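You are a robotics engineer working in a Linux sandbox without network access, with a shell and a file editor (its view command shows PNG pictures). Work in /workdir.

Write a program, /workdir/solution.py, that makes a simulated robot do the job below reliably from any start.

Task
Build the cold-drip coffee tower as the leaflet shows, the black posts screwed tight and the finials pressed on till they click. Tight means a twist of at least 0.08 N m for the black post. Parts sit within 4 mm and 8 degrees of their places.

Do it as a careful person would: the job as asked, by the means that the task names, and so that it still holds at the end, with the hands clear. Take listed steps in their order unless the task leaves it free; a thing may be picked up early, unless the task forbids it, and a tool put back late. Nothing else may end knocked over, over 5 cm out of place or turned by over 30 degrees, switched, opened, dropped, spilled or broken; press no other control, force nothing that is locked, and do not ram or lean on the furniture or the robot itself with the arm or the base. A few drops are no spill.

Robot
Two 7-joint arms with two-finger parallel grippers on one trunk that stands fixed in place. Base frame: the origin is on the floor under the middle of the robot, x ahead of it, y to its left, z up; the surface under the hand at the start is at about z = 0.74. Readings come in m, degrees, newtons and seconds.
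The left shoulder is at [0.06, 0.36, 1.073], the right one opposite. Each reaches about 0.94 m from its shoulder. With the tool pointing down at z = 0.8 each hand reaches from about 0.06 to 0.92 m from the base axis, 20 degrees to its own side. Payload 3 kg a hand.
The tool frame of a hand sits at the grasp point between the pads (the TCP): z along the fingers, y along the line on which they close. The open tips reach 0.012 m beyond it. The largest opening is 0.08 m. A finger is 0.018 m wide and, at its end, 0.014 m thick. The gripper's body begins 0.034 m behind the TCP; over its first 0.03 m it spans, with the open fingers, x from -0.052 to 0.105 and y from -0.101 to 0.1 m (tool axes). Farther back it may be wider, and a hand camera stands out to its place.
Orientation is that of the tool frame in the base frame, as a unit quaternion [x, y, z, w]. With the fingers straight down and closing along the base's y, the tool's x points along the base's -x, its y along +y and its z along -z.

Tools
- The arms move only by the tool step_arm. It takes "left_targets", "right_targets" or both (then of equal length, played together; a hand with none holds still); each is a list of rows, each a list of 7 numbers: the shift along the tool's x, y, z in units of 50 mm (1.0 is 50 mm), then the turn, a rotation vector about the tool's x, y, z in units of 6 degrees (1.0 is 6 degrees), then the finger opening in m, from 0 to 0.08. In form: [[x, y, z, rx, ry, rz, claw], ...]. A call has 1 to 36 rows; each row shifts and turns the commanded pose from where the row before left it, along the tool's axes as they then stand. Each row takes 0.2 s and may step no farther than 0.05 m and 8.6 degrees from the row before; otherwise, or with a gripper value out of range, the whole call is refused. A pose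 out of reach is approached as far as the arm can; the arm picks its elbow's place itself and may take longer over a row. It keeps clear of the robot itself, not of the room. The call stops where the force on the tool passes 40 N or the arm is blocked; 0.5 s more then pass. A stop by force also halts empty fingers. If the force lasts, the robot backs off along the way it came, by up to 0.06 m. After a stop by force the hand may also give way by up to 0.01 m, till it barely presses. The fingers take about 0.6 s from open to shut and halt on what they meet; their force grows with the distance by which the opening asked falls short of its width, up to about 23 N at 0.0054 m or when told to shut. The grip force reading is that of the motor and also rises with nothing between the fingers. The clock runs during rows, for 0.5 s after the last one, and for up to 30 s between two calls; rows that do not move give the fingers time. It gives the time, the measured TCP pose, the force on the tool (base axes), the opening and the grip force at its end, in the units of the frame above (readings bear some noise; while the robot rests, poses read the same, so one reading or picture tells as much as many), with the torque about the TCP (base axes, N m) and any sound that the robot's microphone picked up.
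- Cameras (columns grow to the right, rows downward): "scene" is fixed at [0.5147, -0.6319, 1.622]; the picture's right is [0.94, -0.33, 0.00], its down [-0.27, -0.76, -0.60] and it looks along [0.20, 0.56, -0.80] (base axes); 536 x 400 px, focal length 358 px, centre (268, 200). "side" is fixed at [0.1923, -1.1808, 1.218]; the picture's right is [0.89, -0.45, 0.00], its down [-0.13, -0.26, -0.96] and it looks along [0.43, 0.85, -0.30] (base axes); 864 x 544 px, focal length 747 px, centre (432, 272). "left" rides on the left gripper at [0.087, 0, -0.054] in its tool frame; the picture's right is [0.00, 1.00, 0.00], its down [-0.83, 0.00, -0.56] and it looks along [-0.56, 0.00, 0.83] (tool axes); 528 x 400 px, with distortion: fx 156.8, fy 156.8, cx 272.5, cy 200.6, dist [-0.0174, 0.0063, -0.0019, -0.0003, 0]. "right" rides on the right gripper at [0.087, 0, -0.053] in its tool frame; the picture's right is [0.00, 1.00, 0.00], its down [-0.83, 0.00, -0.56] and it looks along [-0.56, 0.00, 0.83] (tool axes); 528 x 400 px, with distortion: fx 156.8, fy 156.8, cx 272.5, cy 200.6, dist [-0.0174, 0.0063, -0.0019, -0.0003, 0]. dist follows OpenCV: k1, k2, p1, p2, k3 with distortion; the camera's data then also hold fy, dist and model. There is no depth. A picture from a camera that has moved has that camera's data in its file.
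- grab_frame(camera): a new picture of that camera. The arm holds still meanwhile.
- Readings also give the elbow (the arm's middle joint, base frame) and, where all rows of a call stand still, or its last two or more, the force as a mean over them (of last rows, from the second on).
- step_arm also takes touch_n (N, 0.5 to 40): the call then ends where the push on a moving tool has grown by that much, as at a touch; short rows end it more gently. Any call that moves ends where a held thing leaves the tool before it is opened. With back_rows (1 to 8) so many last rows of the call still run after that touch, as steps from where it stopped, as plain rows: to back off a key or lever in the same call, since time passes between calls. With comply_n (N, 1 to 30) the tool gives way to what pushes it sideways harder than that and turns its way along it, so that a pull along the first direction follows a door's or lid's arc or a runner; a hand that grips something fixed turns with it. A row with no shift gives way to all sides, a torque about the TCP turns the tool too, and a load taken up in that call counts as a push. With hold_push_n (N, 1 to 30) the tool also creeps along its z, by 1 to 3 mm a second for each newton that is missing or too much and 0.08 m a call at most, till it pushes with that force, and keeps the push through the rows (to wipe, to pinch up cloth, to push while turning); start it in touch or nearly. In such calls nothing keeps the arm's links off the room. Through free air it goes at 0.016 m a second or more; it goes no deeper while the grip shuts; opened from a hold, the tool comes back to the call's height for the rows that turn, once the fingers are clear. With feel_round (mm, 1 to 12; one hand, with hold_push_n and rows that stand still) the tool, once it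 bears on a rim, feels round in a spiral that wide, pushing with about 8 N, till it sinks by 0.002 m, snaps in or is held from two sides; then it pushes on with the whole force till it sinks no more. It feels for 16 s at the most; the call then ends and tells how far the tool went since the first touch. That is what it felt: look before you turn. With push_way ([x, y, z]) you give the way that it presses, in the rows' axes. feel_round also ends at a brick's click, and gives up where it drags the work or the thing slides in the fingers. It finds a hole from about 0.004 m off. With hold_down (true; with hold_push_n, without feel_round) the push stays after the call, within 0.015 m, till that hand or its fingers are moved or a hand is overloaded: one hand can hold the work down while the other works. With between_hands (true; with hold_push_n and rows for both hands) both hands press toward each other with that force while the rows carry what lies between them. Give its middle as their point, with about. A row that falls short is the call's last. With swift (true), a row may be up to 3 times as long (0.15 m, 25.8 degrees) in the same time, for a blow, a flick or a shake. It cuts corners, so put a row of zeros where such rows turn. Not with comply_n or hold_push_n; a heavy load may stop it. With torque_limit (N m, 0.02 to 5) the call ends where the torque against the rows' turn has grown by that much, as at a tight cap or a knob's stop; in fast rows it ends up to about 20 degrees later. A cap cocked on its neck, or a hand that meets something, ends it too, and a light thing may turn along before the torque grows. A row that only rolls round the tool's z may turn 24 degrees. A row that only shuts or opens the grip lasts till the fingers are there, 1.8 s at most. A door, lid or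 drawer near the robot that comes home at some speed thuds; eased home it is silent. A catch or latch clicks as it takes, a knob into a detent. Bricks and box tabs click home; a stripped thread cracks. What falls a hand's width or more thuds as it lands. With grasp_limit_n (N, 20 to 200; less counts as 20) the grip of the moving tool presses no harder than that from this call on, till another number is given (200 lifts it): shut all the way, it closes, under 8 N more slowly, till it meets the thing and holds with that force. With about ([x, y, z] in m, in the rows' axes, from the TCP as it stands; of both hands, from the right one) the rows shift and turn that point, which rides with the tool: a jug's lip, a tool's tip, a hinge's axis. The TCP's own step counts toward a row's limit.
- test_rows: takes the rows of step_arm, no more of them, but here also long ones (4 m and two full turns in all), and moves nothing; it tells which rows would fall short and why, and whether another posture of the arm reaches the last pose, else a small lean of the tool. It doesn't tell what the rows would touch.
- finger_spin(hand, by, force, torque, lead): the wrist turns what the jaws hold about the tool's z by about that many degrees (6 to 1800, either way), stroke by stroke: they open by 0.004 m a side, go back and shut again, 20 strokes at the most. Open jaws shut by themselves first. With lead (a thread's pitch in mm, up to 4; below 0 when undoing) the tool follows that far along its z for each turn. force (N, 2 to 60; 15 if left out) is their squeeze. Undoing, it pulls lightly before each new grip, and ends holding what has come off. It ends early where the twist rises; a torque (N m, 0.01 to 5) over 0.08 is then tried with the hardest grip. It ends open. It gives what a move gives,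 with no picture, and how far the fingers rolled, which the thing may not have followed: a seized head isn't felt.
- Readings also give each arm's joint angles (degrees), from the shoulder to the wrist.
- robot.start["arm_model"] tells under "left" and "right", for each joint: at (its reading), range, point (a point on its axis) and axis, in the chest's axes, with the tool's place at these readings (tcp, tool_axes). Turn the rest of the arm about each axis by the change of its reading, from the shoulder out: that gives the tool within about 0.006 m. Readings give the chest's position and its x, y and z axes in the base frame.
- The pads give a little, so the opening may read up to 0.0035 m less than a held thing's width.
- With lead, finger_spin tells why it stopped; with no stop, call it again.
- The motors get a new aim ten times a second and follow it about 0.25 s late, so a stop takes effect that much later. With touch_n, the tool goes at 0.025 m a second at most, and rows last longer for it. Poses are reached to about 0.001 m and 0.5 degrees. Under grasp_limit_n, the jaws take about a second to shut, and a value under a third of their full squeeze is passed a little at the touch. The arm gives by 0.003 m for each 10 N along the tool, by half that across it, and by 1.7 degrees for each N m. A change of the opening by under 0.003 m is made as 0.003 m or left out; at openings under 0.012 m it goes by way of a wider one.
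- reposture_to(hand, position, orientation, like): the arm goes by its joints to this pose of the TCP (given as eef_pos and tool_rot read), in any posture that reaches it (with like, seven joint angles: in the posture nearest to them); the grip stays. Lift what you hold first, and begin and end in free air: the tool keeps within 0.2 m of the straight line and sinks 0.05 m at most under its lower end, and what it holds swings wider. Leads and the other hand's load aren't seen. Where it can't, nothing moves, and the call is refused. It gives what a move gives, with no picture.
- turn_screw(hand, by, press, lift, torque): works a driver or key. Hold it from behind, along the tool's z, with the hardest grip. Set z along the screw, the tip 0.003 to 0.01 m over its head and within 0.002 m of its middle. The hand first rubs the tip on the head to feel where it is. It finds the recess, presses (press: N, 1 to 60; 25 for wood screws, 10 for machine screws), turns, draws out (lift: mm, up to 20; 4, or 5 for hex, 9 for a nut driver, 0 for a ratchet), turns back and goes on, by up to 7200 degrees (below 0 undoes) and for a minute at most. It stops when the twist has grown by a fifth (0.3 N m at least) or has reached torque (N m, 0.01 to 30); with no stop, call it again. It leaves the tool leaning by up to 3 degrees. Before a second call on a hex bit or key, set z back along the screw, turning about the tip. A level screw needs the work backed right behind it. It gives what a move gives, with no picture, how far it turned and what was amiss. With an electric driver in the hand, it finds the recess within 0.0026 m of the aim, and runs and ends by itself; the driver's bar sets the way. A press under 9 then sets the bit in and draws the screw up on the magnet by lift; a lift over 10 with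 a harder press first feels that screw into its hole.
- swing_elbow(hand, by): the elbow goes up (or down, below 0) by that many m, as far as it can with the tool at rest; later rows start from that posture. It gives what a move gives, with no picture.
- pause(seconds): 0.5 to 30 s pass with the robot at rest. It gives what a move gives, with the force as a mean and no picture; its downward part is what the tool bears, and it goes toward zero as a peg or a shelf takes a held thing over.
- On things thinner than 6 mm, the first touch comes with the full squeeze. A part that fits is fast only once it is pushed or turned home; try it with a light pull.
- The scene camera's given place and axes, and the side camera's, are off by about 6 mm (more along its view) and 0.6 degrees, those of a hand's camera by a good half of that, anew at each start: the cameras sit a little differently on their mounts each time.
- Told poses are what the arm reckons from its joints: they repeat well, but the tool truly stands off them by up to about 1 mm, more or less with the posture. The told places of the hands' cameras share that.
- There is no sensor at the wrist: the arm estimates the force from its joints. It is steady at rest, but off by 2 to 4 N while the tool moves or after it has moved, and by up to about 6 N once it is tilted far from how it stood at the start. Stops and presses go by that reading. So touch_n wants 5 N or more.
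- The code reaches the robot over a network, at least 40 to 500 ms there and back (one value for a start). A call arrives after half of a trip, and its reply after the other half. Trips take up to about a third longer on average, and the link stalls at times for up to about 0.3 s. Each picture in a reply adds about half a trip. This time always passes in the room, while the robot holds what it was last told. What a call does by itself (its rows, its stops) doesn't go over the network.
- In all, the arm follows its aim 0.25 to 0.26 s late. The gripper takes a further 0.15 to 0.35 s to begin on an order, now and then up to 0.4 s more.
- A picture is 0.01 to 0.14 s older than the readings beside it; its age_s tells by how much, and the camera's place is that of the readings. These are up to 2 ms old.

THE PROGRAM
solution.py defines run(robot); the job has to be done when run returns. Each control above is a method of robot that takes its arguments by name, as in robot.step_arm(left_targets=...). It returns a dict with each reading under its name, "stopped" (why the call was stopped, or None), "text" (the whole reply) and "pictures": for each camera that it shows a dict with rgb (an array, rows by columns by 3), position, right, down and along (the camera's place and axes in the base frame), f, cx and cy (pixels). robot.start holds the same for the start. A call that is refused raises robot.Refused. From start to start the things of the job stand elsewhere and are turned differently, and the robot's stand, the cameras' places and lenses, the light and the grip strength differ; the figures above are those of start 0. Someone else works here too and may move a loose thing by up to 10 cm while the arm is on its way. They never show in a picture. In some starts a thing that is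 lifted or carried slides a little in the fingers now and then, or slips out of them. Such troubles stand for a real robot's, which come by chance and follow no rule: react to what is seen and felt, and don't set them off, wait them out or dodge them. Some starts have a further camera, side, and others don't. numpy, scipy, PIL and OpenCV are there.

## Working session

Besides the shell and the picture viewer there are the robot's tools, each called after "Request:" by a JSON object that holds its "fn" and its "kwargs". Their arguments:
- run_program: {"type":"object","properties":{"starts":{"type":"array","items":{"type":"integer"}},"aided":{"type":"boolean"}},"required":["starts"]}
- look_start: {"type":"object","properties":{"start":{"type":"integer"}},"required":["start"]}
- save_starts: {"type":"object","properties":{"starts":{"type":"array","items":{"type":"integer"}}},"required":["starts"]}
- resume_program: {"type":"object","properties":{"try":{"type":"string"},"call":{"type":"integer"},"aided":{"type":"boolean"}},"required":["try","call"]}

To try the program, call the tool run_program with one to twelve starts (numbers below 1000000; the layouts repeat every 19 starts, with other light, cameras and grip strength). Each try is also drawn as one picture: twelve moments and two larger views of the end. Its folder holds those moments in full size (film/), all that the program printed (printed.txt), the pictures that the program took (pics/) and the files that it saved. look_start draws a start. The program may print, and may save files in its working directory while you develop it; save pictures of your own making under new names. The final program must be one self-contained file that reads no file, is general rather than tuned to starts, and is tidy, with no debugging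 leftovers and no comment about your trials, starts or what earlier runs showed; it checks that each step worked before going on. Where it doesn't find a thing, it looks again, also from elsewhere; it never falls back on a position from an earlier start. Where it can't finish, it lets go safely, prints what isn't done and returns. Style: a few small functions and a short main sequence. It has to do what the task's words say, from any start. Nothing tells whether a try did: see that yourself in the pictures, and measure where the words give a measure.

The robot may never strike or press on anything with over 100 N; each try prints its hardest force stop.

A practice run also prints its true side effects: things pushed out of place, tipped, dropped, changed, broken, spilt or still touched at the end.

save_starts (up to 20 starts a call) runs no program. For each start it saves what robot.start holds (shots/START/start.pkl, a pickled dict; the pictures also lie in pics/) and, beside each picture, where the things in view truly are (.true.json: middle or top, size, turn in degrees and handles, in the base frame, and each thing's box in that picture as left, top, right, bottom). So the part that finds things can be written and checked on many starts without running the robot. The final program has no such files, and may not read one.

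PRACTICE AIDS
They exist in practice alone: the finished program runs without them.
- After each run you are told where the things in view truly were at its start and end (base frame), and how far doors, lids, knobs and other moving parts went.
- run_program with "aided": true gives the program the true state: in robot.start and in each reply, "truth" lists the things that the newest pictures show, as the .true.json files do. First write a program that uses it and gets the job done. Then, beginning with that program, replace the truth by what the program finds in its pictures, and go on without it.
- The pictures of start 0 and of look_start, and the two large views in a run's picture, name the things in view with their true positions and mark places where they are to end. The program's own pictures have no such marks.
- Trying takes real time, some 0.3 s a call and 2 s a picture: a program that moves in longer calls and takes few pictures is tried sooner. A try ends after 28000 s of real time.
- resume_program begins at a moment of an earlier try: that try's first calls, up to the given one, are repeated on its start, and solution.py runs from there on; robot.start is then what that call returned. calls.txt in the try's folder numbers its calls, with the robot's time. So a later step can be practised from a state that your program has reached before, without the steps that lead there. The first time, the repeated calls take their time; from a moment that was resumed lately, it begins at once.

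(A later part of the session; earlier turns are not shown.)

```bash
cd /workdir && cat src/d_search.py
```

```text
# ---------------------------------------------------------------- searching

CELL = 0.002
RACK = 0.012
COUNTS = {'base': 1, 'shelf': 2, 'brass post': 3, 'black post': 3, 'needle': 1, 'lid': 1, 'finial': 3,
          'flask': 1, 'carafe': 1, 'cup': 1, 'sprinkler': 1, 'filter': 1}
CORES = {'base': 0.084, 'shelf': 0.04, 'black post': 0.012, 'brass post': 0.012, 'needle': 0.02, 'lid': 0.028,
         'finial': 0.01, 'flask': 0.034, 'carafe': 0.036, 'cup': 0.027, 'sprinkler': 0.027, 'filter': 0.019}
RACKED = ('black post', 'brass post', 'needle')

# What gives a part away: (feature, height over the table, inner radius, outer radius, weight).
SIGNS = {
    'base': [('wood', 16, 0, 78, 0.8), ('rim', 16, 81, 86, 0.4)],
    'shelf': [('wood', 10, 28, 37, 0.9), ('wood', 10, 0, 14, -0.8), ('rim', 10, 23, 27, 0.3)],
    'black post': [('black', z, 0, 4, 0.35) for z in (50, 88, 115)] + [('black', 88, 20, 24, -0.6)],
    'brass post': [('brass', z, 0, 4, 0.35) for z in (30, 60, 88)],
    'needle': [('brass', 127, 0, 6, 0.9), ('brass', 88, 0, 6, -0.3), ('wood', 10, 10, 16, 0.4)],
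    'lid': [('wood', 16, 8, 24, 0.8), ('wood', 16, 38, 42, -1.0), ('rim', 16, 26, 30, 0.4)],
    'finial': [('brass', 10, 0, 6, 1.1), ('brass', 10, 20, 26, -1.0), ('wood', 10, 18, 26, -0.6)],
    'flask': [('rim', 97, 23, 27, 0.8), ('rim', 72, 33, 37, 0.6)],
    'carafe': [('rim', 88, 21, 25, 0.8), ('rim', 54, 35, 39, 0.6)],
    'cup': [('rim', 60, 26, 30, 1.0), ('rim', 10, 20, 25, 0.4)],
    'sprinkler': [('rim', 16, 22, 30, 1.4), ('wood', 16, 0, 24, -1.0)],
    'filter': [('rim', 5, 18, 22, 0.9), ('rim', 46, 4, 8, 0.7), ('wood', 5, 0, 18, -1.0)],
}
FALLEN_SIGNS = {
    'black post': [('black', 10, 0, 5, 0.6), ('black', 10, 0, 50, 3.0)],
    'brass post': [('brass', 10, 0, 5, 0.6), ('brass', 10, 0, 40, 3.0)],
    'needle': [('brass', 9, 0, 6, 1.0)],
    'finial': [('brass', 10, 0, 6, 1.0)],
    'filter': [('edge', 15, 0, 25, 2.0)],
    'cup': [('edge', 29, 0, 38, 2.0)],
    'carafe': [('edge', 38, 0, 50, 2.0)],
    'flask': [('edge', 36, 0, 50, 2.0)],
}


def ramp(value, low, high):
    return np.clip((value - low) / (high - low), 0, 1)


def colours(rgb):
    """How much the pixels look like wood, brass, black plastic and bare table."""
    red, green, blue = np.moveaxis(rgb, -1, 0)
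    warmth, gold = (red - green) / (red + 0.05), (green - blue) / (red + 0.05)
    brass = ramp(gold, 0.2, 0.34) * ramp(warmth, -0.02, 0.04)
    return {'wood': ramp(warmth, 0.07, 0.14) * (1 - brass), 'brass': brass, 'black': ramp(red, 0.3, 0.17),
            'table': ramp(red, 0.5, 0.7) * ramp(np.abs(warmth), 0.12, 0.07)}


class Map:
    """What the views show on level planes over a rectangle of the table."""

    def __init__(self, views, low, high):
        self.views, self.layers = views, {}
        self.grid = np.stack(np.meshgrid(np.arange(low[0], high[0], CELL), np.arange(low[1], high[1], CELL),
                                         [0.0], indexing='ij'), -1)[:, :, 0].astype(np.float32)

    def layer(self, height):
        if height not in self.layers:
            points = self.grid + (UP * (TABLE + height * MM)).astype(np.float32)
            total, sums = 1e-3, {}
            for view in self.views:
                uv = cv2.resize(view.project(points[::4, ::4]), None, fx=4, fy=4)
                uv = np.roll(uv, (-1, -1), (0, 1))[:points.shape[0], :points.shape[1]]
                weight = view.sees(uv) * (0.3 ** 2 / np.sum((points - view.camera.p.astype(np.float32)) ** 2, 2)) ** 3
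                rgb = sample(view.rgb, uv)
                light = np.log(cv2.GaussianBlur(rgb.mean(2), (0, 0), 0.7) + 0.1)
                slope = cv2.Sobel(light, -1, 0, 1, scale=1 / 8) + 1j * cv2.Sobel(light, -1, 1, 0, scale=1 / 8)
                rim = slope ** 2 / (np.abs(slope) ** 2 + 0.02 ** 2)
                features = dict(colours(rgb), rim=rim, edge=np.abs(rim))
                sums = {name: sums.get(name, 0) + weight * value for name, value in features.items()}
                total = total + weight
            self.layers[height] = {name: value / total for name, value in sums.items()}
        return self.layers[height]

    def score(self, signs):
        total = 0
        for feature, height, inner, outer, weight in signs:
            span = np.arange(-math.ceil(outer * MM / CELL), math.ceil(outer * MM / CELL) + 1) * CELL / MM
            offsets = span[:, None] + 1j * span
            ring = (np.abs(offsets) >= inner) & (np.abs(offsets) <= outer)
            kernel = ring * (np.exp(-2j * np.angle(offsets)) if feature == 'rim' else 1) / ring.sum()
            total = total + weight * signal.fftconvolve(self.layer(height)[feature], kernel, 'same').real
        return total

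    def peaks(self, signs, allowed, count, apart=0.01):
        """The places that show these signs best, with their scores."""
        score = np.where(allowed, self.score(signs), 0)
        tops = np.argwhere((score == ndimage.maximum_filter(score, 2 * round(apart / CELL) + 1)) & (score > 0.15))
        tops = sorted(map(tuple, tops), key=lambda top: -score[top])[:count]
        return [(self.grid[top].astype(float), float(score[top])) for top in tops]

    def table_edges(self):
        """The table's front edge and its right and left ends."""
        labels, _ = ndimage.label(ndimage.binary_opening(self.layer(0)['table'] > 0.4, iterations=4))
        top = labels == np.argmax(np.bincount(labels[labels > 0]))
        rows, columns = np.flatnonzero(top.sum(1) * CELL > 0.3), np.flatnonzero(top.sum(0) * CELL > 0.12)
        return self.grid[rows[0], 0, 0], self.grid[0, columns[0], 1], self.grid[0, columns[-1], 1]


def nearest_views(views, point, count):
    seeing = [view for view in views if view.sees(view.project(point))]
    return sorted(seeing, key=lambda view: np.linalg.norm(view.camera.p - point))[:count]


def measure(kind, place, views, reach=0.006):
    """Fits a part that stands near this place."""
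    views = nearest_views(views, place, 4)
    yaws = {'base': range(0, 120, 5), 'shelf': range(0, 120, 6)}.get(kind, [0])
    play = [0.003, 0.003, 0, 0, 0, 3 * (kind in THREEFOLD)]
    if kind == 'base':
        place, reach = locate(DISC, [Pose(place)], grid(0.012, 0.002), views, play[:5] + [0]).pose.p, 0
        yaws = [max(yaws, key=lambda yaw: fit(STUDS, upright(place, yaw), views, np.zeros(6), [2]).support)]
    return locate(SHAPES[kind], [upright(place, yaw) for yaw in yaws], grid(reach, 0.002), views, play)


def unclaimed(chart, kind, others, edges):
    """Where on the map a part could be, given the other parts (kind, pose) and the table's edges."""
    x, y = chart.grid[..., 0], chart.grid[..., 1]
    allowed = (x > edges[0] - 0.03) & (x < edges[0] + 0.52) & (y > edges[1])
    for other, pose in others:
        allowed &= np.hypot(x - pose.p[0], y - pose.p[1]) > CORES[other] + CORES[kind]
    return allowed


def search(chart, kind, count, others, edges):
    """The poses of up to count standing parts of a kind, the best first."""
    found = []
    peaks = chart.peaks(SIGNS[kind], unclaimed(chart, kind, others, edges), count + 3)
    for place, score in peaks:
        if score > peaks[min(count, len(peaks)) - 1][1] - 0.3:
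            result = measure(kind, at_height(place, TABLE + RACK * (kind in RACKED)), chart.views, 0.01)
            found.append((score + result.support, result.pose))
    found.sort(key=lambda entry: -entry[0])
    return [pose for merit, pose in found[:count] if merit > 0.9]


def any_pose(kind, place, views, reach, slants=(0,)):
    """The best fit of a part near this place: standing, lying or upside down, on the table or on something low."""
    shape, place = SHAPES[kind], at_height(place, TABLE)
    yaws = range(0, 120, 6) if kind == 'shelf' else [0]
    stances = [[upright(place, yaw) for yaw in yaws]]
    if kind in LYING:
        stances.append([resting(kind, place, yaw, LYING[kind] + slant) for yaw in range(0, 360, 8) for slant in slants])
    if kind in ('cup', 'lid', 'sprinkler'):
        stances.append([resting(kind, place, 0, 180)])
    shifts = np.vstack([grid(reach, max(0.0015, reach / 10)) + UP * z for z in (0, RACK, DISC.height)])
    tilt = 0.5 if shape.height > 0.05 else 3
    results = [locate(shape_of(kind, poses[0]), poses, shifts, views,
                      [0.002, 0.002, 0.002, *((tilt, tilt) if poses[0].lean % 180 < 1 else (0, 4)), 3])
               for poses in stances]
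    return max(results, key=lambda result: result.support)


def search_fallen(chart, kind, others, edges, views):
    """Fits for a part that may have come to rest in any way, the best first."""
    allowed = unclaimed(chart, 'finial', [other for other in others if other[0] == kind != 'shelf'], edges)
    allowed &= np.abs(chart.grid[..., 0] - edges[0] - 0.24) < 0.23
    places = [place for signs, count in ((SIGNS[kind], 2), (FALLEN_SIGNS.get(kind, SIGNS[kind]), 6))
              for place, _ in chart.peaks(signs, allowed, count, 0.02)]
    reach = 0.06 if kind == 'needle' else np.clip(SHAPES[kind].height / 3, 0.012, 0.03)
    results = [any_pose(kind, place, nearest_views(views, place, 3), reach) for place in places]
    results = [result for result in results if all(
        np.linalg.norm(middle(kind, result.pose) - middle(other, pose)) > 0.014 for other, pose in others)]
    return sorted(results, key=lambda result: -result.support)
```

```bash
cd /workdir && cat src/e_hand.py src/f_plan.py
```

```text
# ---------------------------------------------------------------- the arms

OPEN = 0.08
FLANGE, WRIST_OFFSET, UPPER_ARM, FOREARM = 0.207, 0.088, 0.3266, 0.3928
REST_JOINTS = [0, 11, 0, 70, 0, 100, 0]


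class Trouble(Exception):
    """A step went wrong and may be tried again."""


class Stuck(Exception):
    """The job cannot go on."""


@dataclass
class Load:
    """What a hand holds: its pose in the tool's axes, where the tool took it, and how it lay there."""
    kind: str
    pose: Pose
    taken: Pose
    stood: bool


def tool_pose(point, yaw, pitch=0.0):
    """Fingers down, the camera behind them as seen along yaw, and the tips pitched along yaw."""
    return Pose(point, turn(UP * yaw) @ turn([0, -pitch, 0]) @ np.diag([-1.0, 1.0, -1.0]))


def eased(length):
    """The shares of a move at the ends of its rows, for a length in full steps."""
    steps = np.ones(max(1, math.ceil(length)))
    if length > 1.5:
        steps = np.r_[0.5, steps[1:], 0.5]
    return np.cumsum(steps) / steps.sum()


class Hand:
    def __init__(self, robot, side):
        self.robot, self.side, self.sign = robot, side, 1 if side == 'left' else -1
        self.shoulder = np.add(robot.start['chest position'], [0.06, 0.36 * self.sign, 0])
        self.rest = tool_pose([0.68, 0.36, 1.2] if side == 'left' else [0.68, -0.42, 1.2], 0)
        self.mount = Pose([0, 0, 0])
        self.claw = OPEN
        self.load = None
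        self.heard = ''
        self.failed = []
        self.read(robot.start)

    def read(self, reply):
        self.reply = reply
        self.pose = Pose(reply[f'{self.side}_eef_pos'], Rotation.from_quat(reply[f'{self.side}_tool_rot']).as_matrix())
        self.opening = reply[f'{self.side}_opening']
        self.force = np.array(reply[f'{self.side}_force'])
        self.joints = reply[f'{self.side}_joint angles']
        self.heard += str(reply.get('heard', ''))
        return reply['stopped']

    def azimuth(self, point):
        return bearing(point - self.shoulder)

    def twist(self, pose):
        """The angle of the last joint, which ranges from -209 to 119."""
        return wrap((pose.yaw - self.azimuth(pose.p)) * self.sign + 45) - 45

    def facing(self, point, twist):
        """The pose, fingers down, with this twist of the last joint."""
        return tool_pose(point, self.azimuth(point) + twist * self.sign)

    def wrist(self, pose):
        axis = pose.R[:, 2]
        flange = pose.p - FLANGE * axis
        return flange - WRIST_OFFSET * unit(flange - self.shoulder - (flange - self.shoulder) @ axis * axis)

    def spare_reach(self, pose):
        return UPPER_ARM + FOREARM - np.linalg.norm(self.wrist(pose) - self.shoulder)

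    def bend(self, pose):
        """The angle between the forearm and the fingers."""
        line = self.wrist(pose) - self.shoulder
        span = np.linalg.norm(line)
        corner = math.acos(min(1, (FOREARM ** 2 + span ** 2 - UPPER_ARM ** 2) / (2 * FOREARM * span)))
        return math.degrees(math.acos(line @ pose.R[:, 2] / span) - corner) - 12

    def reaches(self, pose):
        return (self.spare_reach(pose) > 0.002 and -197 < self.twist(pose) < 107
                and self.bend(pose) > 0 and pose.lean > 127)

    def drawn_in(self, pose):
        """The pose, drawn toward the shoulder till it is within reach."""
        while self.spare_reach(pose) < 0.004:
            pose = pose.shifted(-0.003 * heading(self.azimuth(pose.p)))
        return pose

    def swing(self, start, end):
        """The spin about the vertical, the way that the wrist can go, and the tilt that lead from start to end."""
        spin = (self.twist(end) - self.twist(start)) * self.sign + wrap(self.azimuth(end.p) - self.azimuth(start.p))
        return spin, turn_of(start.R.T @ turn(-UP * spin) @ end.R)

    def between(self, start, end, step):
        """The poses of the rows from start to end."""
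        spin, tilt = self.swing(start, end)
        length = max(np.linalg.norm(end.p - start.p) / step, math.hypot(spin, np.linalg.norm(tilt)) / 7.8)
        return [Pose(start.p + share * (end.p - start.p), turn(UP * spin * share) @ start.R @ turn(tilt * share))
                for share in eased(length)]

    def move(self, *stations, step=0.045, **options):
        """Goes through the poses and tells why it was stopped, if it was."""
        path = [self.pose]
        for station in stations:
            path += self.between(path[-1], station, step)
        steps = [before.inverse() @ after for before, after in zip(path, path[1:])]
        steps = [s for s in steps[:-1] if np.linalg.norm(s.p) + np.linalg.norm(turn_of(s.R)) > 1e-6] + steps[-1:]
        rows = [[*map(float, s.p / 0.05), *map(float, turn_of(s.R) / 6), float(self.claw)] for s in steps]
        for first in range(0, len(rows), 36):
            if self.read(self.robot.step_arm(**{f'{self.side}_targets': rows[first:first + 36]}, **options)):
                break
        return self.reply['stopped']

    def go(self, *stations, step=0.045):
        """Moves through free air and makes sure of arriving."""
        for _ in range(3):
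            if self.move(*stations, step=step):
                break
            miss = self.pose.inverse() @ stations[-1]
            if np.linalg.norm(miss.p) < 0.002 and miss.lean < 1 and abs(miss.yaw) < 1:
                return
            stations = stations[-1:]
        self.check_load()
        self.failed.append(stations[-1])
        raise Trouble(f'the {self.side} arm does not get to {stations[-1].p.round(3)}')

    def check_load(self):
        if self.load and self.opening < GRIPS[self.load.kind].width - 0.003:
            raise Trouble(f'the {self.load.kind} has slipped in the fingers')

    def straighten(self):
        """Brings the elbow back up, in the rest pose."""
        orientation = Rotation.from_matrix(self.rest.R).as_quat()
        self.read(self.robot.reposture_to(hand=self.side, position=self.rest.p.tolist(),
                                          orientation=orientation.tolist(), like=REST_JOINTS))

    def rise(self, by):
        self.move(self.drawn_in(self.pose.shifted(UP * by)))

    def grip(self, opening):
        self.claw = float(np.clip(opening, 0, OPEN))
        self.read(self.robot.step_arm(**{f'{self.side}_targets': [[0.0] * 6 + [self.claw]]}))

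    def look(self):
        picture = self.robot.grab_frame(camera=self.side)['pictures'][self.side]
        return View(picture, self.mount, self.pose, self.opening)


# ---------------------------------------------------------------- planning grips and ways

# height: of the TCP over the part's underside; width: the opening that holds it;
# entry: how far over its seat the part first meets the tower; rest: how far over it it comes to rest.
Grip = namedtuple('Grip', 'height width entry rest', defaults=[0.0])
GRIPS = {
    'base': Grip(0.035, 0.0055, 0.0),
    'black post': Grip(0.100, 0.0151, 0.012, 0.004),
    'carafe': Grip(0.090, 0.0475, 0.004),
    'shelf': Grip(0.0135, 0.0155, 0.024),
    'cup': Grip(0.052, 0.0576, 0.014),
    'filter': Grip(0.051, 0.0119, 0.057),
    'sprinkler': Grip(0.019, 0.0562, 0.006),
    'brass post': Grip(0.080, 0.0151, 0.014),
    'finial': Grip(0.016, 0.0187, 0.009, 0.001),
    'flask': Grip(0.094, 0.0515, 0.014),
    'lid': Grip(0.019, 0.0536, 0.006),
    'needle': Grip(0.1205, 0.0173, 0.107),
}
# Where along its axis a lying part is gripped, and from what lean a part drops back onto its foot.
LYING_GRIPS = {'black post': 0.090, 'brass post': 0.070, 'finial': 0.011, 'carafe': 0.086, 'cup': 0.050,
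               'flask': 0.095, 'filter': 0.043, 'needle': 0.121}
RIGHTING = {'finial': 24, 'filter': 28, 'cup': 10}
UPRIGHT_ONLY = ('shelf', 'filter', 'carafe')
PITCHES = (0, -7, -14, -21, -28, -35, -42, -49)
FAIR, BLOCKED = 5.0, 16.0
Plan = namedtuple('Plan', 'cost hand take put')
NO_PLAN = Plan(np.inf, None, None, None)
Room = namedtuple('Room', 'columns back left')


@dataclass(eq=False)
class Part:
    kind: str
    pose: Pose
    move_before: int = -1
    moved: bool = False


def columns_of(kind, pose):
    """Upright cylinders (x, y, radius, top) that enclose a part."""
    if kind in THREEFOLD:
        hub, end = ((0.084, 0.020), (0.003, 0.032)) if kind == 'base' else ((0.042, 0.010), (0.015, 0.010))
        return [(*pose.p[:2], hub[0], pose.p[2] + hub[1])] + [
            (*pose.apply(POST_CIRCLE * heading(corner))[:2], end[0], pose.p[2] + end[1]) for corner in CORNERS]
    radii, heights = SHAPES[kind].profile.T
    if standing(pose):
        return [(*pose.p[:2], radius, pose.p[2] + heights[radii >= radius].max()) for radius in set(radii)]
    levels = np.linspace(0, heights[-1], 12)
    return [(x, y, radius, z + radius * math.sin(math.radians(pose.lean)))
            for (x, y, z), radius in zip(pose.apply(np.outer(levels, UP)), np.interp(levels, heights, radii))]


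def top_of(kind, pose):
    return max(column[3] for column in columns_of(kind, pose))


def box_points(xs, ys, z):
    return [(x, y, z) for x in np.linspace(*xs, 2 + int((xs[1] - xs[0]) / 0.008))
            for y in np.linspace(*ys, 2 + int((ys[1] - ys[0]) / 0.008))]


PALM = np.array(box_points((-0.028, 0.020), (-0.101, 0.101), -0.034)
                + box_points((-0.052, -0.036), (-0.101, 0.101), -0.043)
                + box_points((0.028, 0.036), (-0.101, 0.101), -0.043)
                + box_points((0.044, 0.105), (-0.022, 0.022), -0.034)
                + [(x, y, -0.09) for x in (-0.052, 0.036) for y in np.linspace(-0.104, 0.104, 21)])


def finger_points(opening):
    return np.array([(x, side * (opening / 2 + y), z) for x in (-0.009, 0, 0.009) for side in (-1, 1)
                     for z, thick in ((0.012, 0.014), (-0.004, 0.016), (-0.02, 0.02)) for y in (0, thick)])


def body_of(hand, pose, extra=()):
    """Points and radii that fill the palm, the extra points in the tool's axes, the wrist and the forearm."""
    wrist = hand.wrist(pose)
    back = unit(hand.shoulder + UP * 0.12 - wrist)
    inward = hand.sign * unit(np.cross(back, pose.R[:, 2]))
    along = np.repeat(np.arange(-0.04, 0.4, 0.04), 3)
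    bulge = np.interp(along, [-0.04, 0, 0.06, 0.22], [0.01, 0.08, 0.08, 0]) * np.resize([0, 0.5, 1], len(along))
    groups = [(pose.apply(np.vstack([PALM, *extra])), 0.0),
              (pose.apply(np.outer([-0.13, -0.17, -0.21, -0.25], UP)), 0.046),
              (wrist + np.outer(along, back) + np.outer(bulge, inward), 0.053)]
    return np.vstack([points for points, _ in groups]), np.hstack([[r] * len(points) for points, r in groups])


def beside(points, columns):
    """How far each point is to the side of each column."""
    return np.hypot(points[:, :1] - columns[:, 0], points[:, 1:2] - columns[:, 1]) - columns[:, 2]


def clearance(hand, pose, room, opening=None):
    """How near the palm and forearm, and with an opening the fingers, come to anything."""
    points, radii = body_of(hand, pose, [finger_points(opening)] if opening else [])
    columns = room.columns[room.columns[:, 3] > points[:, 2].min() - 0.05]
    aside, above = beside(points, columns), points[:, 2:] - columns[:, 3]
    things = np.where((aside > 0) & (above > 0), np.hypot(aside, above), np.maximum(aside, above)).min(1, initial=1)
    back = max(room.back, pose.p[0] + 0.03)
    walls = np.minimum(0.88 * (back - points[:, 0]) + 0.47 * (points[:, 2] - TABLE), room.left - points[:, 1])
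    return min(np.min(things - radii), np.min(walls - radii) / 8 + 0.012, points[:len(PALM), 2].min() - TABLE)


def awkwardness(hand, tool, room, opening=None):
    """The cost of a tool pose: for passing near things, for a twisted or stretched arm and for having failed."""
    free, spare = clearance(hand, tool, room, opening), hand.spare_reach(tool)
    failures = sum(gap(pose.p, tool.p) < 0.03 and np.trace(pose.R.T @ tool.R) > 2.9 for pose in hand.failed)
    return (50 * max(0, 0.02 - free) + 2500 * max(0, 0.004 - free) + 0.3 * (hand.twist(tool) / 150) ** 2
            + 5 * max(0, 0.04 - spare) + 400 * max(0, 0.009 - spare) + max(0, 15 - hand.bend(tool)) / 10 + 3 * failures)


def holds(part, pitch):
    """For each way to hold a part: its pose in the tool's axes, and the tool poses that take it so."""
    kind, pose = part.kind, part.pose
    point, yaws = UP * GRIPS[kind].height, range(0, 360, 10)
    if kind == 'shelf':
        point, yaws = point - heading(0) * (Shelf.hub + Shelf.bore) / 2, CORNERS
        tools = [pose @ tool_pose(point, yaw, pitch) for yaw in (90, -90)]
    elif standing(pose):
        tools = [pose @ tool_pose(point, 0, pitch)]
    elif pose.lean > 150:
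        tools = [tool_pose(pose.apply(UP * SHAPES[kind].height / 3), pose.yaw, pitch)]
    else:
        tools, yaws = [tool_pose(pose.apply(UP * LYING_GRIPS[kind]), pose.yaw + flip, pitch) for flip in (0, 180)], [0]
    for tool in tools:
        tips = tool.apply(finger_points(0))[:, 2].min()
        held = tool.shifted(UP * max(0, underside(kind, pose) + 0.0015 - tips)).inverse() @ pose
        yield held, [pose @ upright([0, 0, 0], yaw) @ held.inverse() for yaw in yaws]


def best_tool(hand, tools, lift, room, opening=None):
    """The least awkward of these tool poses, and its cost."""
    return min(((awkwardness(hand, tool, room, opening), tool) for tool in tools
                if hand.reaches(tool) and hand.reaches(tool.shifted(UP * lift))),
               key=lambda option: option[0], default=(np.inf, None))


def above_floor(room, part):
    """The room without what the part lies on."""
    return room._replace(columns=room.columns[room.columns[:, 3] > underside(part.kind, part.pose) + 0.003])


def plan_carry(hand, part, target, room, entry=0.0, pitches=PITCHES):
    """The cheapest way for this hand to take the part and to set it down at the target, if there is one."""
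    best, around = NO_PLAN, above_floor(room, part)
    yaws = CORNERS if part.kind == 'shelf' else range(0, 360, 10) if target and target.lean % 180 < 45 else (-50, 0, 50)
    for pitch in pitches:
        extra = abs(pitch) / (12 if standing(part.pose) else 50)
        for held, takes in holds(part, pitch) if best.cost > extra else ():
            putting, put = (0, None) if target is None else best_tool(
                hand, [Pose(target.p, turn(UP * yaw) @ target.R) @ held.inverse() for yaw in yaws], entry + 0.012, room)
            if putting + extra < best.cost:
                taking, take = best_tool(hand, takes, 0.03, around, GRIPS[part.kind].width + 0.018)
                best = min(best, Plan(taking + putting + extra, hand, take, put), key=lambda plan: plan.cost)
    return best


def passing_height(hand, pose, columns, margin):
    """The least height of the TCP at which the hand and its load pass over everything here."""
    extra = [finger_points(max(hand.opening, hand.claw))]
    if hand.load:
        extra.append(np.vstack(hulls_of(hand.load.kind, hand.load.pose))[::5])
        if not hand.load.stood:
            extra.append(-UP @ pose.R * (SHAPES[hand.load.kind].height + 0.01))
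    points, radii = body_of(hand, pose, extra)
    tops = np.where(beside(points, columns) < radii[:, None] + margin, columns[:, 3], TABLE).max(1)
    return pose.p[2] + np.max(tops + radii + margin - points[:, 2])


def way_over(hand, start, via, goal, columns):
    """Poses from over start, by way of a point, to over the goal. They rise once and sink once, and only as
    far as they must with a load; an empty hand keeps well up."""
    corners = np.array([start.p, via, goal.p])
    marks = np.cumsum([0, gap(start.p, via) + 1e-6, gap(via, goal.p) + 1e-6])
    spin, tilt = hand.swing(start, goal)
    rows = max(marks[-1] / (0.025 if hand.load else 0.04), math.hypot(spin, np.linalg.norm(tilt)) / 7.7)
    poses = [Pose([np.interp(share * marks[-1], marks, axis) for axis in corners.T],
                  turn(UP * spin * share) @ start.R @ turn(tilt * share))
             for share in np.linspace(0, 1, math.ceil(rows) + 1)]
    heights = np.r_[start.p[2], np.zeros(len(poses) - 2), goal.p[2]]
    for _ in range(2):
        needs = [passing_height(hand, pose, columns, 0.016 if hand.load else 0.022) for pose in poses]
        heights = np.maximum(heights, ndimage.maximum_filter1d(needs, 3 if hand.load else 7))
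        heights = np.minimum(np.maximum.accumulate(heights), np.maximum.accumulate(heights[::-1])[::-1])
        poses = [hand.drawn_in(Pose(at_height(pose.p, z), pose.R)) for pose, z in zip(poses, heights)]
    return poses


def low_way(hand, start, goal, room, front):
    """The way for a load that keeps it lowest, with little detour."""
    vias = [start.p + reach * heading(angle) for reach in (0.07, 0.14) for angle in range(0, 360, 24)]
    vias = [via for via in vias if via[0] > min(front + 0.07, start.p[0]) and via[0] < room.back - 0.05
            and via[1] < max(room.left - 0.11, start.p[1]) and 0.33 < gap(via, hand.shoulder) < 0.78]
    ways = [way_over(hand, start, via, goal, room.columns) for via in [(start.p + goal.p) / 2] + vias]
    return min(ways, key=lambda way: sum(gap(a.p, b.p) * (b.p[2] - start.p[2] + 0.05) for a, b in zip(way, way[1:])))


def distances(points, start, end):
    """The horizontal distances of points from the stretch between start and end."""
    way, offsets = (end - start)[:2], points[:, :2] - start[:2]
    share = np.clip(offsets @ way / (way @ way + 1e-12), 0, 1)
    return np.linalg.norm(offsets - np.outer(share, way), axis=1)
```

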